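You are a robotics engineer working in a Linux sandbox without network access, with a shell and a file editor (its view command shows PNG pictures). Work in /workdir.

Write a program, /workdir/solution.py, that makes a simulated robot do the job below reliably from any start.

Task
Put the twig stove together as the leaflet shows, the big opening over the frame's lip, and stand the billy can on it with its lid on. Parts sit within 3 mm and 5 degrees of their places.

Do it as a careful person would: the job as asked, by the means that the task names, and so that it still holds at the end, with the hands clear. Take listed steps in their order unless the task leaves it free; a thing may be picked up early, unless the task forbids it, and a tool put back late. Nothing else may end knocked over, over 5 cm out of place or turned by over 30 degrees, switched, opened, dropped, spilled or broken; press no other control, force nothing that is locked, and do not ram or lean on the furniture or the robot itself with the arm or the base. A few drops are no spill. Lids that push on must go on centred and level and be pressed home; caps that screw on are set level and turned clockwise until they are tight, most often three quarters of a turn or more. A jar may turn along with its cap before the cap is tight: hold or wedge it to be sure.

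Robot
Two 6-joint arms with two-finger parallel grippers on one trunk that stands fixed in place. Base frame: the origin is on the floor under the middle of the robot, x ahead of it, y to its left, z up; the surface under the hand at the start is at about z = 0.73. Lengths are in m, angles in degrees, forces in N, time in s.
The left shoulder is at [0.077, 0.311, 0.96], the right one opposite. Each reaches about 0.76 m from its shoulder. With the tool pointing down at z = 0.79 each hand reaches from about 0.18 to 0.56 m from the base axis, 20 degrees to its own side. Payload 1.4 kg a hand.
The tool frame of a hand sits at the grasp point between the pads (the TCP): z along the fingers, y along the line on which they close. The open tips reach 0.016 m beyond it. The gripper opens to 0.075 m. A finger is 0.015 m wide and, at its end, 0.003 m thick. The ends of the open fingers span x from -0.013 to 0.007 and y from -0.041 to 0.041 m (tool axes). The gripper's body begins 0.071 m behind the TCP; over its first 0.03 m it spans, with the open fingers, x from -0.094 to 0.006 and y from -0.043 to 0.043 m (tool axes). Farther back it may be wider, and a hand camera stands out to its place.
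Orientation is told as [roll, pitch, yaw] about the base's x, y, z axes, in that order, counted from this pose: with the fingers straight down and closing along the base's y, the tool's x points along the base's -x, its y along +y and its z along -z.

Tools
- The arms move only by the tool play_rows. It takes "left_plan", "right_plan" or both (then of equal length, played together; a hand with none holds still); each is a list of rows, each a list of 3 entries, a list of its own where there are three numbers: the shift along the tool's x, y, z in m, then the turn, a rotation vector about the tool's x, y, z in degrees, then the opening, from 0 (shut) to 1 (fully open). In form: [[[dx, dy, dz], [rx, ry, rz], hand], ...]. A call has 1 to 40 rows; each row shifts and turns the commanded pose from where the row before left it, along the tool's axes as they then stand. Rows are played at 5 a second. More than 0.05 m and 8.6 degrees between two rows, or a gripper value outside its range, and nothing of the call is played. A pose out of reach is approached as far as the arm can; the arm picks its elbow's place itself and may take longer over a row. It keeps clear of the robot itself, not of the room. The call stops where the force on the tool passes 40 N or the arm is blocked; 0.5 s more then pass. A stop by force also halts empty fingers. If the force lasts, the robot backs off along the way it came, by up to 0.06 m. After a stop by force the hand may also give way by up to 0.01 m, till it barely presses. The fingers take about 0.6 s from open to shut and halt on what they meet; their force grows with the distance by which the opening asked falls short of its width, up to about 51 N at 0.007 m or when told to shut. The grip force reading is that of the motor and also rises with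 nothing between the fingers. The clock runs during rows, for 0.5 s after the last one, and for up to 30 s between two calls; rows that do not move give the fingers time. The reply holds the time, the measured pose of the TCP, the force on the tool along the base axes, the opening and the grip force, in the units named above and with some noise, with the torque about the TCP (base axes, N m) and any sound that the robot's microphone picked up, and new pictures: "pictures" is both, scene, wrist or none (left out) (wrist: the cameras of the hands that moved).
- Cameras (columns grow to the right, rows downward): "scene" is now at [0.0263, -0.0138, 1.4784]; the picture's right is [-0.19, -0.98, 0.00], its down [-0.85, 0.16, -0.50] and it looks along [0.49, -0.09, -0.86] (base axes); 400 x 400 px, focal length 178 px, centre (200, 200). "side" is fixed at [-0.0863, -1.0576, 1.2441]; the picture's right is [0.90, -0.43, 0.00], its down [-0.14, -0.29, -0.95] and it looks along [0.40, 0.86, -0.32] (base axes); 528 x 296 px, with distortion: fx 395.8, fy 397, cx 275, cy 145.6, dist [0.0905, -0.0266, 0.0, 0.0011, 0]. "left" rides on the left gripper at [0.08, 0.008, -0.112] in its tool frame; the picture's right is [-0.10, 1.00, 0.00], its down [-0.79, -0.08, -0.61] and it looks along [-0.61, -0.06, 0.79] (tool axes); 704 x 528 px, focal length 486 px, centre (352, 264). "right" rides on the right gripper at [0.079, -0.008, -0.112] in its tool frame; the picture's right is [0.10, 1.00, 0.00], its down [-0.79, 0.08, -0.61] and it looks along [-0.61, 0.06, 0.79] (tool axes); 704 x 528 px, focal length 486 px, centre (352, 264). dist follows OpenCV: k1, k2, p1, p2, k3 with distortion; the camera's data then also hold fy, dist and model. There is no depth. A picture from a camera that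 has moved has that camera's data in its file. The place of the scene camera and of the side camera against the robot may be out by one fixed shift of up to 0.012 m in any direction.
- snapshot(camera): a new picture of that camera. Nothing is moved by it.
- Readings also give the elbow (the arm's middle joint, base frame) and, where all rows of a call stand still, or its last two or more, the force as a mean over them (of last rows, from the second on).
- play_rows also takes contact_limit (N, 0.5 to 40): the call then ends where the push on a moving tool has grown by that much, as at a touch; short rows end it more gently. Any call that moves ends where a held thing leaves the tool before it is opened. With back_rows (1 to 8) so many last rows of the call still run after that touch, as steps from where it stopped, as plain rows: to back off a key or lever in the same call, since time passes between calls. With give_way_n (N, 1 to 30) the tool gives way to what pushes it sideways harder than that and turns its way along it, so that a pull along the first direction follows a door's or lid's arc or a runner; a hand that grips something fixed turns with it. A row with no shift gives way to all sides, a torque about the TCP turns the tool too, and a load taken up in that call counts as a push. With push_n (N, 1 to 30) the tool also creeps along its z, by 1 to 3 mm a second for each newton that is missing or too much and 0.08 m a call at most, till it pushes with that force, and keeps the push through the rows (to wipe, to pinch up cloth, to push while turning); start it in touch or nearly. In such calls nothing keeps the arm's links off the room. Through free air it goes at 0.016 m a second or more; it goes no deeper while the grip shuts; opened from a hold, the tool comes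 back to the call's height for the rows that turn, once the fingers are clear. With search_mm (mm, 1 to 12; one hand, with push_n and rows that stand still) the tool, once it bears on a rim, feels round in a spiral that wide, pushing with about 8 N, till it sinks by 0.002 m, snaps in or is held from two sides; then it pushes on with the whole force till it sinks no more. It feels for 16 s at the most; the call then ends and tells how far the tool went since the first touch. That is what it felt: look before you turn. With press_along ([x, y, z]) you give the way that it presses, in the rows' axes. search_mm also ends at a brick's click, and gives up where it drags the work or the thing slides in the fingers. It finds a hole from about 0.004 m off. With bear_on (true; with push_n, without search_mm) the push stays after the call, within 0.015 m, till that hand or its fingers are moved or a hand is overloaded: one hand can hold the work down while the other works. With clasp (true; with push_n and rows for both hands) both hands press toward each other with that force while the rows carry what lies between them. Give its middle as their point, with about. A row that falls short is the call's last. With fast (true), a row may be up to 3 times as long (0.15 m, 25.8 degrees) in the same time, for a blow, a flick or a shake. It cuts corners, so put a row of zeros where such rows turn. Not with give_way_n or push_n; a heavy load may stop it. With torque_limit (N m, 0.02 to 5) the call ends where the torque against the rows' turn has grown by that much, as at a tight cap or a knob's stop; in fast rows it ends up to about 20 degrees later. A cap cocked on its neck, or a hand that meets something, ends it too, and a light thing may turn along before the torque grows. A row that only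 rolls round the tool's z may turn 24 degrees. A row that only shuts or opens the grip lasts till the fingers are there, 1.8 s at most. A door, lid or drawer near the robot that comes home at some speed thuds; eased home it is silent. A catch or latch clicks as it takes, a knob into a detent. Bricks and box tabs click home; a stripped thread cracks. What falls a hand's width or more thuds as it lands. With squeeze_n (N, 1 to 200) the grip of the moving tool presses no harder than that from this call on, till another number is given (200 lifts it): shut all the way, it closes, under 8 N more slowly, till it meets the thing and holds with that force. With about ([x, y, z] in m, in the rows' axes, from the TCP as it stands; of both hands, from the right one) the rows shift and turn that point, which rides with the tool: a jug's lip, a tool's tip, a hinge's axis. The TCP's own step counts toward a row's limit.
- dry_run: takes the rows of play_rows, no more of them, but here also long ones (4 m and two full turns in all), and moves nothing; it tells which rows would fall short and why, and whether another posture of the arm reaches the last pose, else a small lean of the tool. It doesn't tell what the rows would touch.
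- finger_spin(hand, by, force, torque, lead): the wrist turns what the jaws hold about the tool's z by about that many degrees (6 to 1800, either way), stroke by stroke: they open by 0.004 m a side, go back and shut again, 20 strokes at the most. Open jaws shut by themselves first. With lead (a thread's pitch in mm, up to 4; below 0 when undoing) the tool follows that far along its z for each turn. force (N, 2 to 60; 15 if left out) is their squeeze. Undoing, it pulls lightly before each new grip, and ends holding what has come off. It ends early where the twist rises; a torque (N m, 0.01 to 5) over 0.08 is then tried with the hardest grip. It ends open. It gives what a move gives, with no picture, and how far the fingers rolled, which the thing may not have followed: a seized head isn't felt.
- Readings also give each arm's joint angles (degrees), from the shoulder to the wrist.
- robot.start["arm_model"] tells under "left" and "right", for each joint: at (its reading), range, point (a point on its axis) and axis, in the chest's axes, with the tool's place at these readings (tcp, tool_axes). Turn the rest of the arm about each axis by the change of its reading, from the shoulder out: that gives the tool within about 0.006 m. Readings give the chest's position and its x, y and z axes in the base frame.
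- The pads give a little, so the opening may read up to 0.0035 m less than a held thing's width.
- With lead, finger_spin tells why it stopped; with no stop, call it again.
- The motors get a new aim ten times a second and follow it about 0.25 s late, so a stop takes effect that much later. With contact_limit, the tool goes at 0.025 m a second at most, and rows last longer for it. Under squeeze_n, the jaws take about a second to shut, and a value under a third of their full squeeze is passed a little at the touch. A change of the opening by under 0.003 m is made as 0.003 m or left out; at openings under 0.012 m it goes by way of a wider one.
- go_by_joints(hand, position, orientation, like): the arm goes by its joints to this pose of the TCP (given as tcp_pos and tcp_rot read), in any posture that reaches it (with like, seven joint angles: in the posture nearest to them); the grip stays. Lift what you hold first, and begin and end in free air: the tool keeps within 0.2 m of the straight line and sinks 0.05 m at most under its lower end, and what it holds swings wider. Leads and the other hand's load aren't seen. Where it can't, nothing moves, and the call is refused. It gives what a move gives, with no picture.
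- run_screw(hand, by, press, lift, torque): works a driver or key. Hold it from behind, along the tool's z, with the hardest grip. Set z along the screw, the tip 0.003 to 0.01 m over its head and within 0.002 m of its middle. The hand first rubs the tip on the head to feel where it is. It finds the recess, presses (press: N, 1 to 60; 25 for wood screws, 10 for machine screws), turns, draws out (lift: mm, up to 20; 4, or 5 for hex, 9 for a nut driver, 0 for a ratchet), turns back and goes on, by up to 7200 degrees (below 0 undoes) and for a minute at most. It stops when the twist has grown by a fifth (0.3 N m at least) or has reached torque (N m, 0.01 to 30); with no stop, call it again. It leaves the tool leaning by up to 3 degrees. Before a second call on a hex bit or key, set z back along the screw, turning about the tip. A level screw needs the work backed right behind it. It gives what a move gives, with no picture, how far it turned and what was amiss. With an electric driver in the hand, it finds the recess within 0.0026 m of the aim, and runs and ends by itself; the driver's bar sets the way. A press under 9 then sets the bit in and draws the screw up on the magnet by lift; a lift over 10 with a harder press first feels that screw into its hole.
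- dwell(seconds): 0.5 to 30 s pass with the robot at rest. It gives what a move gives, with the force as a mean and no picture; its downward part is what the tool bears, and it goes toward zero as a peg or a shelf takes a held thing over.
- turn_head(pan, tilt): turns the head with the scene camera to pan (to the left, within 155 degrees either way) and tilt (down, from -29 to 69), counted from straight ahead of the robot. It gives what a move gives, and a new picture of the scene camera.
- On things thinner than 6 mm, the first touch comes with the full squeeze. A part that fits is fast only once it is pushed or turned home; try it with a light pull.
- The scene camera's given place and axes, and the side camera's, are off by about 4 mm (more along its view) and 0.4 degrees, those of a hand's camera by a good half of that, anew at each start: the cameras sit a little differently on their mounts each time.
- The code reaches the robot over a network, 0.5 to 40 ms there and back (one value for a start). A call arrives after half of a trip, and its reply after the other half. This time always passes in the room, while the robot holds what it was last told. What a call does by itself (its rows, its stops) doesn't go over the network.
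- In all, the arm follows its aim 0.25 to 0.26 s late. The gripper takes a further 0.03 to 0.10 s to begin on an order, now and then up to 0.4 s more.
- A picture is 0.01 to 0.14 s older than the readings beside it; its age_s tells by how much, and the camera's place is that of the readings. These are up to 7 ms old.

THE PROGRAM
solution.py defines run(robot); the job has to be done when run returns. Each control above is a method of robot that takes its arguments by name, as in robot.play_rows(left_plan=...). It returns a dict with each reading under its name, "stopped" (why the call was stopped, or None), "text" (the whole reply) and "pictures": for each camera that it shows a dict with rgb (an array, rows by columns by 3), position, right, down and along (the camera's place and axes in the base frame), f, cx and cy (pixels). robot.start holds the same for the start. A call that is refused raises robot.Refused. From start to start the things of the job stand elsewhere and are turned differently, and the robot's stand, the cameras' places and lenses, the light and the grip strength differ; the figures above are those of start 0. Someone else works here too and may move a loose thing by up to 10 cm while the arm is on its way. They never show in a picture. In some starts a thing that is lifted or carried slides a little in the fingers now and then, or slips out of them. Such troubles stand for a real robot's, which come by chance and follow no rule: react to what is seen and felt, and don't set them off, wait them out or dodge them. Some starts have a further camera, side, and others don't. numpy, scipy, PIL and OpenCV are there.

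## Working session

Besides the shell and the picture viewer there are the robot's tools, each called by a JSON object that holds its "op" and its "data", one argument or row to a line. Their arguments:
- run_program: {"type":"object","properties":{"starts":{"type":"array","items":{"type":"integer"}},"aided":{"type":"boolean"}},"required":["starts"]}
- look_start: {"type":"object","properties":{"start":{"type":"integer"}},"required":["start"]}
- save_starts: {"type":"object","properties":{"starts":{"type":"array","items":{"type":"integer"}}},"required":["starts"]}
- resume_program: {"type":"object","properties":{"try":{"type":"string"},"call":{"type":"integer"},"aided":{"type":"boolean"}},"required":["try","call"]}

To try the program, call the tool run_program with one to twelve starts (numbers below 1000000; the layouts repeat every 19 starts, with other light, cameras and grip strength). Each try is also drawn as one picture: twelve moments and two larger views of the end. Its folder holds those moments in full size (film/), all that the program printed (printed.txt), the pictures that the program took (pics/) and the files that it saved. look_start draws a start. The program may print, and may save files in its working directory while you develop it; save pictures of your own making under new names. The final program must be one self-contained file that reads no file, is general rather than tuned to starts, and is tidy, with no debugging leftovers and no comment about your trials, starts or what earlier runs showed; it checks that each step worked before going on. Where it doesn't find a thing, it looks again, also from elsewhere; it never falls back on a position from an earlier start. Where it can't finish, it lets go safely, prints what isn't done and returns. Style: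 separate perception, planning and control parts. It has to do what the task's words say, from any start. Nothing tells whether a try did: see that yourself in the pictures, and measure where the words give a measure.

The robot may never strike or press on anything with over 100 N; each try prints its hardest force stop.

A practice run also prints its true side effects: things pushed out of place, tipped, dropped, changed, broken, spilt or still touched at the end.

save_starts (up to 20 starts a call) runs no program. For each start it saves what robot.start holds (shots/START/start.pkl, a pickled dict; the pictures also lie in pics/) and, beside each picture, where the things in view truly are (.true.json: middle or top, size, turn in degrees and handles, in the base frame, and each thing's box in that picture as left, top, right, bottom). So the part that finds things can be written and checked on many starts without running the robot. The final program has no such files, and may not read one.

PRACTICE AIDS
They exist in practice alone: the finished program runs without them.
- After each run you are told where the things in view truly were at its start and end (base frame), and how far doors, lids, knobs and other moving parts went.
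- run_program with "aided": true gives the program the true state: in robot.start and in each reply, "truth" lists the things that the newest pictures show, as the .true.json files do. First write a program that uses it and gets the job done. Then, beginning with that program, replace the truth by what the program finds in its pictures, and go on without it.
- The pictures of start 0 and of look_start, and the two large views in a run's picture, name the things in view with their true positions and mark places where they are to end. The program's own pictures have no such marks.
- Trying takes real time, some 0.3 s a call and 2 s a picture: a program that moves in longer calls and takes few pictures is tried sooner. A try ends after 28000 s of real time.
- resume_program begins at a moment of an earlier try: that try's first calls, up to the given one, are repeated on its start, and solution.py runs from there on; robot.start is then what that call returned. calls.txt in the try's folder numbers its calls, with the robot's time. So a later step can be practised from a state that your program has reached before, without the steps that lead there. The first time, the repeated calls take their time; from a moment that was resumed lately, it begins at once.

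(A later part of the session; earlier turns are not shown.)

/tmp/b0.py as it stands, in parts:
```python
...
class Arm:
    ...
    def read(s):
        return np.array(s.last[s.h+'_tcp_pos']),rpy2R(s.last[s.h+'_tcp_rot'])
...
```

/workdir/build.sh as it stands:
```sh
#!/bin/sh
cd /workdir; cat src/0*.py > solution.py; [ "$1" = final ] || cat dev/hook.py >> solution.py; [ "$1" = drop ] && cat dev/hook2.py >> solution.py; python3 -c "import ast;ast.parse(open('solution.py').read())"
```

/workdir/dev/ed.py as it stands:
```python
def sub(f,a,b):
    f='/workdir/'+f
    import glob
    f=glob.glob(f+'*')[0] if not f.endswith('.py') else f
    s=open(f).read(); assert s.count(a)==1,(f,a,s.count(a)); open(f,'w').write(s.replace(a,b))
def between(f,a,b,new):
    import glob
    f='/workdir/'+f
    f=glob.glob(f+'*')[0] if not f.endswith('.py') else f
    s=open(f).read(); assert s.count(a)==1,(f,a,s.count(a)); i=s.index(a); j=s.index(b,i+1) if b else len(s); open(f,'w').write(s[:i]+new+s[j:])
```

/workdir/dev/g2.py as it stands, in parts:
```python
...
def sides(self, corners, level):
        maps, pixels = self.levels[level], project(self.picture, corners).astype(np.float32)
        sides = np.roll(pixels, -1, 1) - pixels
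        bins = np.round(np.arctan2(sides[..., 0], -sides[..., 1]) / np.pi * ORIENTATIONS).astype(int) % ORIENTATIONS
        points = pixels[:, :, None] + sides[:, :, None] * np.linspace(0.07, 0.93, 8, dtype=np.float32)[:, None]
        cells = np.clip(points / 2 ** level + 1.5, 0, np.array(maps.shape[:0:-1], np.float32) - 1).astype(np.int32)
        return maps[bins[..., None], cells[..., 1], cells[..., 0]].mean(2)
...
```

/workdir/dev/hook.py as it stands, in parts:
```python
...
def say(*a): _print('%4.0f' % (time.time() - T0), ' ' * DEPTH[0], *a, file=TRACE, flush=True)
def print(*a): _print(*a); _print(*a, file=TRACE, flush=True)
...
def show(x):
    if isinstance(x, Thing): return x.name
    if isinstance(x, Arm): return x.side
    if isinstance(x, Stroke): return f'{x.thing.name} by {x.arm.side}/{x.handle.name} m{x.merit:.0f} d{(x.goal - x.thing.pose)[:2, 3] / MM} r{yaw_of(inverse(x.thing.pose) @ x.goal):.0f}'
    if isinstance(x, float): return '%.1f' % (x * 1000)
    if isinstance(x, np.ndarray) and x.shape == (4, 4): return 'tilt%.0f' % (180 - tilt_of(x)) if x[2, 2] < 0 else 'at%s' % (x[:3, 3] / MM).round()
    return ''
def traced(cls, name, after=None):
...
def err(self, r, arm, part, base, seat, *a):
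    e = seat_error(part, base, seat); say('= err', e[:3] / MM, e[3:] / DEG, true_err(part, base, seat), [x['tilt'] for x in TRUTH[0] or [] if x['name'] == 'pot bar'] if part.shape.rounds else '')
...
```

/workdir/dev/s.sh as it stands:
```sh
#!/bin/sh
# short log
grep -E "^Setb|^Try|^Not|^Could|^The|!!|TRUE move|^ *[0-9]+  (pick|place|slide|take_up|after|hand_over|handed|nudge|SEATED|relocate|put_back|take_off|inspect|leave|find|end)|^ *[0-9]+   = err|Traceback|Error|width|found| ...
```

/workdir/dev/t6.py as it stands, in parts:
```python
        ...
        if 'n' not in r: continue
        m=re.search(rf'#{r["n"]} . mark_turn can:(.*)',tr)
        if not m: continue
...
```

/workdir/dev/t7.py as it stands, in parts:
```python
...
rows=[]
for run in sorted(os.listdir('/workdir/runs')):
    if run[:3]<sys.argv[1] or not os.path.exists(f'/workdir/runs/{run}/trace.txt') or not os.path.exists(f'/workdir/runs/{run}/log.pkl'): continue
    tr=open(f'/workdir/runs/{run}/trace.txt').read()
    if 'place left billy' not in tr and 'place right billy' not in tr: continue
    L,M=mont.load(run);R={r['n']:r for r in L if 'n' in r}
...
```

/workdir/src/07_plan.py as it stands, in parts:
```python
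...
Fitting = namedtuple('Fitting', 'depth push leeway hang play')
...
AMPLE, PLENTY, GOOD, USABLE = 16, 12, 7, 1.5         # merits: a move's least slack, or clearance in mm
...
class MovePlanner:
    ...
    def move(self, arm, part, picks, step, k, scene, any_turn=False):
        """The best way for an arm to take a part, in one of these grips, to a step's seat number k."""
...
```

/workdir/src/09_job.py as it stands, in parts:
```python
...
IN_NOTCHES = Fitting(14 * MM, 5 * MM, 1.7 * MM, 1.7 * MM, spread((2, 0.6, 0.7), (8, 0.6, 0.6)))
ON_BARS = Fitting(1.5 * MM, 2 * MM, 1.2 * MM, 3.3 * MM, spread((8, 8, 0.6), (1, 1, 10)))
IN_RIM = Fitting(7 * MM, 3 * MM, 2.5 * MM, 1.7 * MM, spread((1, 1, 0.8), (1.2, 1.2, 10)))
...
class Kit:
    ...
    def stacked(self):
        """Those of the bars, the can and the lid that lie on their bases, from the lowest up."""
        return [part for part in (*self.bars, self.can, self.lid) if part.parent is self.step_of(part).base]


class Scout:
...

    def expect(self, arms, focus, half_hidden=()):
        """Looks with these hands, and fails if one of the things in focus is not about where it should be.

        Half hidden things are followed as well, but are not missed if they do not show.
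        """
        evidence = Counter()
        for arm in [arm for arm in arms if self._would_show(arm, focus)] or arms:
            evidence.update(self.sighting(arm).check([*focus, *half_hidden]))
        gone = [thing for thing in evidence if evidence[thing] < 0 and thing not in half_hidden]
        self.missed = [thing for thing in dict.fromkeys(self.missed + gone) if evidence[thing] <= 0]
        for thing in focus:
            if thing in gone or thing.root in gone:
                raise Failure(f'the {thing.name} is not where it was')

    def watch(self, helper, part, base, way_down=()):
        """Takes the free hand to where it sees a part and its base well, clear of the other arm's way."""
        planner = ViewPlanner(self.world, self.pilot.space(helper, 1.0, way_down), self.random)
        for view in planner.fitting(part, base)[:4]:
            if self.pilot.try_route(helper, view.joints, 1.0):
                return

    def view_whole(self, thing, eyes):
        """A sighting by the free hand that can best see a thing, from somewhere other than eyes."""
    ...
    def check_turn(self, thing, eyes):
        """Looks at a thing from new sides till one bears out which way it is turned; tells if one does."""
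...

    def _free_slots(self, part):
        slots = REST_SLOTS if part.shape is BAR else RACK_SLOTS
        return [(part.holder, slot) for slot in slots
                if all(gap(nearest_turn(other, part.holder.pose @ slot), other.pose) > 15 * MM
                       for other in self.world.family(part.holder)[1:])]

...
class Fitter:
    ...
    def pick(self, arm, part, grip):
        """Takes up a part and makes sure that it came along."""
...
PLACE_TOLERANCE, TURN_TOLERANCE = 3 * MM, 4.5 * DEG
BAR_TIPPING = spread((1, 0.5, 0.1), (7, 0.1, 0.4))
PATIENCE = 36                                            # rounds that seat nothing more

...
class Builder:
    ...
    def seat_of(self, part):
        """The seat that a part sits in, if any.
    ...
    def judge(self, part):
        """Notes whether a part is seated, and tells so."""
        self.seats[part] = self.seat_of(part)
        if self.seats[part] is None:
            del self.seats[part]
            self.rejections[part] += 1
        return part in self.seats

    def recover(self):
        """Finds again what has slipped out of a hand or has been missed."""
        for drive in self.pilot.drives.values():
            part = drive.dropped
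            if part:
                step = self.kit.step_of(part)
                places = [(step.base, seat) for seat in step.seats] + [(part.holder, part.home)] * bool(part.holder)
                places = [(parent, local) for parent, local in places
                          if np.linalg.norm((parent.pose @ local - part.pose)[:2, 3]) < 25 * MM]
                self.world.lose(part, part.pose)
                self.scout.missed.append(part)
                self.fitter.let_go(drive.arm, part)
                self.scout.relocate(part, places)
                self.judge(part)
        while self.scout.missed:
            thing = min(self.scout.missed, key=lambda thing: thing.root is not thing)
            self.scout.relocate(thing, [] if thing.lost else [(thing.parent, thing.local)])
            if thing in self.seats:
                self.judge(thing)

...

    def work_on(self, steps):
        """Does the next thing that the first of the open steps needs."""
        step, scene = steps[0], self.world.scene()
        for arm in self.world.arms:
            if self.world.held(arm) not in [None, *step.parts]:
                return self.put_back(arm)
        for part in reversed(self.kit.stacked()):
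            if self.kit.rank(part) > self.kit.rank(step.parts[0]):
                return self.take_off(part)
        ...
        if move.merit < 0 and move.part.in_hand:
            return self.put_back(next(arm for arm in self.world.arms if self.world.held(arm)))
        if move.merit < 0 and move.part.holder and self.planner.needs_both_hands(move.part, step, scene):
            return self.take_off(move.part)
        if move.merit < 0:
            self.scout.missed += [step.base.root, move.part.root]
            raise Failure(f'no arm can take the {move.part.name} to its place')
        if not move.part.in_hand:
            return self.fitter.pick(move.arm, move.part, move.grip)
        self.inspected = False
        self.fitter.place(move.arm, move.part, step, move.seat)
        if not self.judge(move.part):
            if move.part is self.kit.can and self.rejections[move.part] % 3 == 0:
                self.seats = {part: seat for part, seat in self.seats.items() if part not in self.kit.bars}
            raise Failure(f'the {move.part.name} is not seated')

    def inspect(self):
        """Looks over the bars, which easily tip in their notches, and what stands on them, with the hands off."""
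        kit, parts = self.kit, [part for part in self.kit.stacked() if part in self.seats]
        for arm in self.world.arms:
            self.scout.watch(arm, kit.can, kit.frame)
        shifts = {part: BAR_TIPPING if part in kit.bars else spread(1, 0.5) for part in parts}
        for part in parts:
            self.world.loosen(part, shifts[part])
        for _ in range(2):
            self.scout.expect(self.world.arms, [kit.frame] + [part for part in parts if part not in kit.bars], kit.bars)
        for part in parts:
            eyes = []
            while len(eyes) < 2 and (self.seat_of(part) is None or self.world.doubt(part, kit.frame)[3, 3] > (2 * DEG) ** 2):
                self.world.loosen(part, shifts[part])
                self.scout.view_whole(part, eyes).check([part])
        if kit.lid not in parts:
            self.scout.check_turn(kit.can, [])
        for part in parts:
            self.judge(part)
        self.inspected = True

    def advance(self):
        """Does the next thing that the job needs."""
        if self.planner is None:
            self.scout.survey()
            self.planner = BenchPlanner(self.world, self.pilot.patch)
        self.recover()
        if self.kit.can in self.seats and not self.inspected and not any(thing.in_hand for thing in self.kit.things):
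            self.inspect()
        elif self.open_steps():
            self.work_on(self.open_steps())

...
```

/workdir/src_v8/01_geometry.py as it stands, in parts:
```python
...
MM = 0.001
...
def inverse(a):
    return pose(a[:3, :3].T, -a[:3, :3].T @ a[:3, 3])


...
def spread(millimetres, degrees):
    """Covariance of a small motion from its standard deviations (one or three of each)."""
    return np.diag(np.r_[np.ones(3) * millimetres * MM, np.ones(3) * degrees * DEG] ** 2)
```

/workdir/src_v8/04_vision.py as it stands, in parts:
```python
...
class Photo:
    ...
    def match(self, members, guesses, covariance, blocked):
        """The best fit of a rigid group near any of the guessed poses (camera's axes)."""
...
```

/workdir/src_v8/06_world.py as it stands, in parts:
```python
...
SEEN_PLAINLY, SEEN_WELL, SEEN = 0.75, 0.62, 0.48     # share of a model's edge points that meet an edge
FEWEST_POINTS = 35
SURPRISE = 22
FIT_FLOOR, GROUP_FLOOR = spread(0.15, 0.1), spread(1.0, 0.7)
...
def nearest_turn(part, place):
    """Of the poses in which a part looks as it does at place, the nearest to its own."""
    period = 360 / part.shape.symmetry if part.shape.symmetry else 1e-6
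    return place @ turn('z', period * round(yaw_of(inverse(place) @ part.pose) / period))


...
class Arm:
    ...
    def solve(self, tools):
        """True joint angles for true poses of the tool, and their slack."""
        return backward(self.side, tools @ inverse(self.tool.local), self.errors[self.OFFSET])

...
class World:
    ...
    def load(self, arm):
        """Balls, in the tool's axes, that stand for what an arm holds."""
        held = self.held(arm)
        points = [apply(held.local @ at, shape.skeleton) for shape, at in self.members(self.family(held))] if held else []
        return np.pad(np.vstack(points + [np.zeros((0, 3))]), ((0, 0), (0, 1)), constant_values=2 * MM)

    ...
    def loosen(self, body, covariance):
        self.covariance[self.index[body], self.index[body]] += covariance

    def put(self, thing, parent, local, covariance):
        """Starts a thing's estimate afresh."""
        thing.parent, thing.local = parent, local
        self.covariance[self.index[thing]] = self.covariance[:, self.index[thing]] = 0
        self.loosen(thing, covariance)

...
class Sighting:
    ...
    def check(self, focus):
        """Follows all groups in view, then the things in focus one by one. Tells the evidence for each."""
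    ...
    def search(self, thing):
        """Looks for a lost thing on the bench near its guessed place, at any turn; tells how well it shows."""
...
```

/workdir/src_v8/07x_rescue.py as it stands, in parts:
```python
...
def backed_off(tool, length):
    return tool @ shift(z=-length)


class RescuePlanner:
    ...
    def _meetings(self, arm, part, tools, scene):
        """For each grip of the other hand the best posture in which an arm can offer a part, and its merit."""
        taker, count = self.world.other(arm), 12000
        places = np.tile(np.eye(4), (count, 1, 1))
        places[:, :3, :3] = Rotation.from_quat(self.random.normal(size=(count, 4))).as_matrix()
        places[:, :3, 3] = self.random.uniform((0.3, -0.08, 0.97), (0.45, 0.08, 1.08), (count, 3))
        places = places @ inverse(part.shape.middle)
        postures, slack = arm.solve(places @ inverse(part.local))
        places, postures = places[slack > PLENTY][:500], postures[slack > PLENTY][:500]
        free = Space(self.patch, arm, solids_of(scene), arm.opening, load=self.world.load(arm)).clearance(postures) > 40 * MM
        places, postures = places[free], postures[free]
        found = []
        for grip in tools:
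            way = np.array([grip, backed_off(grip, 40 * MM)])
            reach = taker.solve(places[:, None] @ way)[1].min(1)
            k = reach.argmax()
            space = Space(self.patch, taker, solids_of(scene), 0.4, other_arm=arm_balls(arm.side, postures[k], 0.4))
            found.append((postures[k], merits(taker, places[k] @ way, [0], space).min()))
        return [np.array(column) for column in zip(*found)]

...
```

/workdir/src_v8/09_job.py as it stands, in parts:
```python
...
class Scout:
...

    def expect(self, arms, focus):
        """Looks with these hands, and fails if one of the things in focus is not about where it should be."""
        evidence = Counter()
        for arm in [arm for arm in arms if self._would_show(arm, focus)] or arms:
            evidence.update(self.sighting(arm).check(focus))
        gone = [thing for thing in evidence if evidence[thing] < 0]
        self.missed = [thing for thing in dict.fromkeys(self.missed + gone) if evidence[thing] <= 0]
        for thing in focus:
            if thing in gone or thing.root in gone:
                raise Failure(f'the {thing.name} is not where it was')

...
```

```bash
cd /workdir/dev; export OMP_NUM_THREADS=1; cat > t8.py <<'E'
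"""first moments at which a bar on the frame is tipped"""
from rb import *
import re,os
for run in sorted(os.listdir('/workdir/runs')):
    if run[:3]<sys.argv[1] or not os.path.exists(f'/workdir/runs/{run}/trace.txt') or not os.path.exists(f'/workdir/runs/{run}/log.pkl'): continue
    tr=open(f'/workdir/runs/{run}/trace.txt').read().split('\n')
    if not any('place left billy' in l or 'place right billy' in l for l in tr): continue
    L,M=mont.load(run);was=0
    for r in L:
        if 'n' not in r or not r['truth']: continue
        b=[x for x in r['truth'] if x['name']=='pot bar' and .838<x['centre'][2]<.846]
        if not b: continue
        now=sum(x['tilt']>4 for x in b)
        if now>was:
            k=next((k for k,l in enumerate(tr) if re.search(rf'#{r["n"]} ',l)),None)
            if k is None: continue
            ctx=[re.sub(r'\s+',' ',l)[:44] for l in tr[:k] if re.match(r' *\d+ +(pick|place|take_off|put_back|inspect|bed|seat|align|slide|width)',l)][-4:]
            print(run,r['n'],[x['tilt'] for x in b],' / '.join(ctx))
        was=now if len(b)==2 else max(was,now)
E
python3 t8.py 019
```

```text
019_start1 105 [0, 7]  964 width 4.9 /  968 place right billy can at[ 0. 0. 128.] / 1003 align right billy can frame at[ 0. 0. 1 / 1022 seat right billy can at[ 0. 0. 128.]
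019_start1 111 [0, 13]  964 width 4.9 /  968 place right billy can at[ 0. 0. 128.] / 1003 align right billy can frame at[ 0. 0. 1 / 1022 seat right billy can at[ 0. 0. 128.]
019_start2 108 [0, 5]  832 width 5.3 /  836 place right billy can at[ 0. 0. 128.] /  860 align right billy can frame at[ 0. 0. 1 /  875 seat right billy can at[ 0. 0. 128.]
019_start2 112 [0, 8]  832 width 5.3 /  836 place right billy can at[ 0. 0. 128.] /  860 align right billy can frame at[ 0. 0. 1 /  875 seat right billy can at[ 0. 0. 128.]
019_start2 116 [0, 13]  832 width 5.3 /  836 place right billy can at[ 0. 0. 128.] /  860 align right billy can frame at[ 0. 0. 1 /  875 seat right billy can at[ 0. 0. 128.]
020_start4 109 [13, 0] 1175 seat right billy can at[ 0. 0. 128.] / 1191 bed True [0.4 0.1 0.3] / 1197 pick left billy can tilt20 / 1212 width 4.2
021_start43 127 [0, 13] 1235 inspect / 1283 take_off billy can / 1283 pick left billy can tilt20 / 1308 width 4.0
021_start6 107 [0, 10] 1099 bed True [-0.4 -0.2 0.2] / 1103 inspect / 1165 pick right billy can tilt36 / 1187 width 4.2
021_start8 116 [13, 0] 1172 width 6.2 / 1176 place right billy can at[ 0. 0. 128.] / 1222 align right billy can frame at[ 0. 0. 1 / 1279 seat right billy can at[ 0. 0. 128.]
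021_start8 118 [13, 7] 1172 width 6.2 / 1176 place right billy can at[ 0. 0. 128.] / 1222 align right billy can frame at[ 0. 0. 1 / 1279 seat right billy can at[ 0. 0. 128.]
023_start13 143 [4, 5] 1455 width 18.4 / 1459 place right lid at[ 0. 0. 61.] / 1503 align right lid billy can at[ 0. 0. 61. / 1525 seat right lid at[ 0. 0. 61.]
023_start13 145 [6, 7] 1455 width 18.4 / 1459 place right lid at[ 0. 0. 61.] / 1503 align right lid billy can at[ 0. 0. 61. / 1525 seat right lid at[ 0. 0. 61.]
023_start43 117 [0, 13] 1381 width 6.2 / 1386 place right billy can at[ 0. 0. 128.] / 1452 align right billy can frame at[ 0. 0. 1 / 1491 seat right billy can at[ 0. 0. 128.]
023_start43 149 [7, 13] 1690 inspect / 1741 take_off billy can / 1742 pick left billy can tilt28 / 1762 width 4.3
032_start51 98 [0, 8] 1052 place right billy can at[ 0. 0. 128.] / 1097 align right billy can frame at[ 0. 0. 1 / 1116 seat right billy can at[ 0. 0. 128.] / 1139 bed True [-0.5 0.4 0.4]
032_start52 136 [5, 1] 1424 width 18.4 / 1429 place right lid at[ 0. 0. 61.] / 1465 align right lid billy can at[ 0. 0. 61. / 1498 seat right lid at[ 0. 0. 61.]
032_start53 180 [0, 13] 2303 bed True [ 1.7 -0.5 0.3] / 2307 inspect / 2353 pick right billy can tilt43 / 2366 width 5.0
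032_start53 237 [0, 13] 2638 inspect / 2668 take_off billy can / 2669 pick right billy can tilt43 / 2687 width 5.3
032_start54 200 [13, 0] 2221 seat left billy can at[ 0. 0. 128.] / 2240 bed True [0.1 1. 0.1] / 2243 pick left billy can tilt28 / 2257 width 4.4
033_start62 171 [7, 0] 2256 align right billy can frame at[ 0. 0. 1 / 2266 seat right billy can at[ 0. 0. 128.] / 2321 pick left billy can tilt20 / 2345 width 4.4
033_start67 116 [13, 13] 1465 seat right billy can at[ 0. 0. 128.] / 1532 bed True [0.2 0.5 0.3] / 1537 pick left billy can tilt28 / 1560 width 3.8
034_start62 100 [0, 7]  702 place right billy can at[ 0. 0. 128.] /  724 align right billy can frame at[ 0. 0. 1 /  740 seat right billy can at[ 0. 0. 128.] /  747 bed True [-0.6 0.3 0.3]
034_start62 140 [2, 10]  882 place left billy can at[ 0. 0. 128.] /  896 align left billy can frame at[ 0. 0. 12 /  906 seat left billy can at[ 0. 0. 128.] /  942 bed True [ 0. -0.7 0.4]
034_start62 185 [0, 12] 1108 inspect / 1136 take_off billy can / 1137 pick left billy can tilt20 / 1150 width 4.4
034_start62 288 [0, 13] 1623 inspect / 1655 take_off billy can / 1656 pick left billy can tilt20 / 1668 width 4.1
```

```bash
cd /workdir/dev; cat > e.py <<'E'
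from ed import *
P='src/07_';J='src/09_'
sub(J,'''    def expect(self, arms, focus, half_hidden=()):
        """Looks with these hands, and fails if one of the things in focus is not about where it should be.

        Half hidden things are followed as well, but are not missed if they do not show.
        """''','''    def expect(self, arms, focus):
        """Looks with these hands, and fails if one of the things in focus is not about where it should be."""''')
sub(J,'''.check([*focus, *half_hidden]))
        gone = [thing for thing in evidence if evidence[thing] < 0 and thing not in half_hidden]''','''.check(focus))
        gone = [thing for thing in evidence if evidence[thing] < 0]''')
sub(J,'ON_BARS = Fitting(1.5 * MM, 2 * MM, 1.2 * MM, 3.3 * MM,','ON_BARS = Fitting(1.5 * MM, 2 * MM, 1.2 * MM, 2.1 * MM,')
sub(J,'''    def _free_slots(self, part):''','''    def measure(self, part, base, seat, play):
        """Estimates afresh how a part lies in its seat, from two clear views that agree. Tells the evidence for it."""
        seat, eyes, agreed, total = inverse(base.pose) @ nearest_turn(part, base.pose @ seat), [], 0, 0
        while agreed < 2 and len(eyes) < 4:
            if not agreed:
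                self.world.put(part, base, seat, play)
            evidence = self.view_whole(part, eyes).check([base, part]).get(part, 0)
            agreed, total = (agreed + (evidence > CLEAR_EVIDENCE)) * (evidence >= 0), total + evidence
        return total

    def _free_slots(self, part):''')
sub('src/06_','''FEWEST_POINTS = 35
''','''FEWEST_POINTS, CLEAR_EVIDENCE = 35, 30
''')
sub(J,'''BAR_TIPPING = spread((1, 0.5, 0.1), (7, 0.1, 0.4))
PATIENCE = 36  ''','''NUDGED = spread(1, 0.5)
PATIENCE = 48  ''')
sub(J,'''    def recover(self):''','''    def examine(self, part):
        """Judges a part that has been set on its base; before it fails, it is looked at from other sides."""
        eyes = []
        while len(eyes) < 2 and self.seat_of(part) is None:
            self.world.loosen(part, NUDGED)
            self.scout.view_whole(part, eyes).check([part.parent, part])
        return self.judge(part)

    def check_bars(self):
        """Whether the bars, which easily tip in their notches, still sit well. The can may hide them."""
        kit = self.kit
        for bar in [bar for bar in kit.bars if bar in self.seats]:
            if self.scout.measure(bar, kit.frame, self.seats[bar], IN_NOTCHES.play) < 0 and kit.can not in kit.stacked():
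                self.scout.missed.append(bar)
            self.judge(bar)
        return all(bar in self.seats and bar not in self.scout.missed for bar in kit.bars)

    def recover(self):''')
sub(J,'''            return self.fitter.pick(move.arm, move.part, move.grip)
''','''            return self.fetch(move)
''')
sub(J,'''        if not self.judge(move.part):
            if move.part is self.kit.can and self.rejections[move.part] % 3 == 0:
                self.seats = {part: seat for part, seat in self.seats.items() if part not in self.kit.bars}
            raise''','''        if not self.examine(move.part):
            raise''')
sub(J,'''    def work_on(self, steps):''','''    def fetch(self, move):
        """Takes up a part. Before the can goes on the bars, and once it is off them, they are checked."""
        can = self.kit.can
        from_bars = move.part is can and can in self.kit.stacked()
        if move.part is not can or from_bars or self.check_bars():
            self.fitter.pick(move.arm, move.part, move.grip)
        if from_bars:
            self.check_bars()

    def work_on(self, steps):''')
between(J,'''    def inspect(self):''','''    def advance(self):''','''    def inspect(self):
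        """Looks over the bars and what stands on them, with the hands off."""
        kit, parts = self.kit, [part for part in (self.kit.can, self.kit.lid) if part in self.seats]
        for arm in self.world.arms:
            self.scout.watch(arm, kit.can, kit.frame)
        for part in parts:
            self.world.loosen(part, NUDGED)
        for _ in range(2):
            self.scout.expect(self.world.arms, [kit.frame, *parts])
        if kit.lid not in parts:
            self.scout.check_turn(kit.can, [])
        for part in parts:
            self.examine(part)
        self.check_bars()
        self.inspected = True

''')
sub('src/07x','''        postures, slack = arm.solve(places @ inverse(part.local))
''','''        postures, slack = arm.solve(places @ inverse(part.local))
        slack = np.minimum(slack, arm.solve(backed_off(places @ inverse(part.local), 40 * MM))[1] + GOOD)
''')
E
python3 e.py; cat >> hook.py <<'E'
def ms(self, r, part, base, seat, play):
    say('measured %.0f' % r); err(self, r, None, part, base, seat)
traced(Scout, 'measure', ms)
E
sed -i 's/|inspect|/|inspect|measure|/' s.sh; cd ..; ./build.sh
```

```text
(no output)
```

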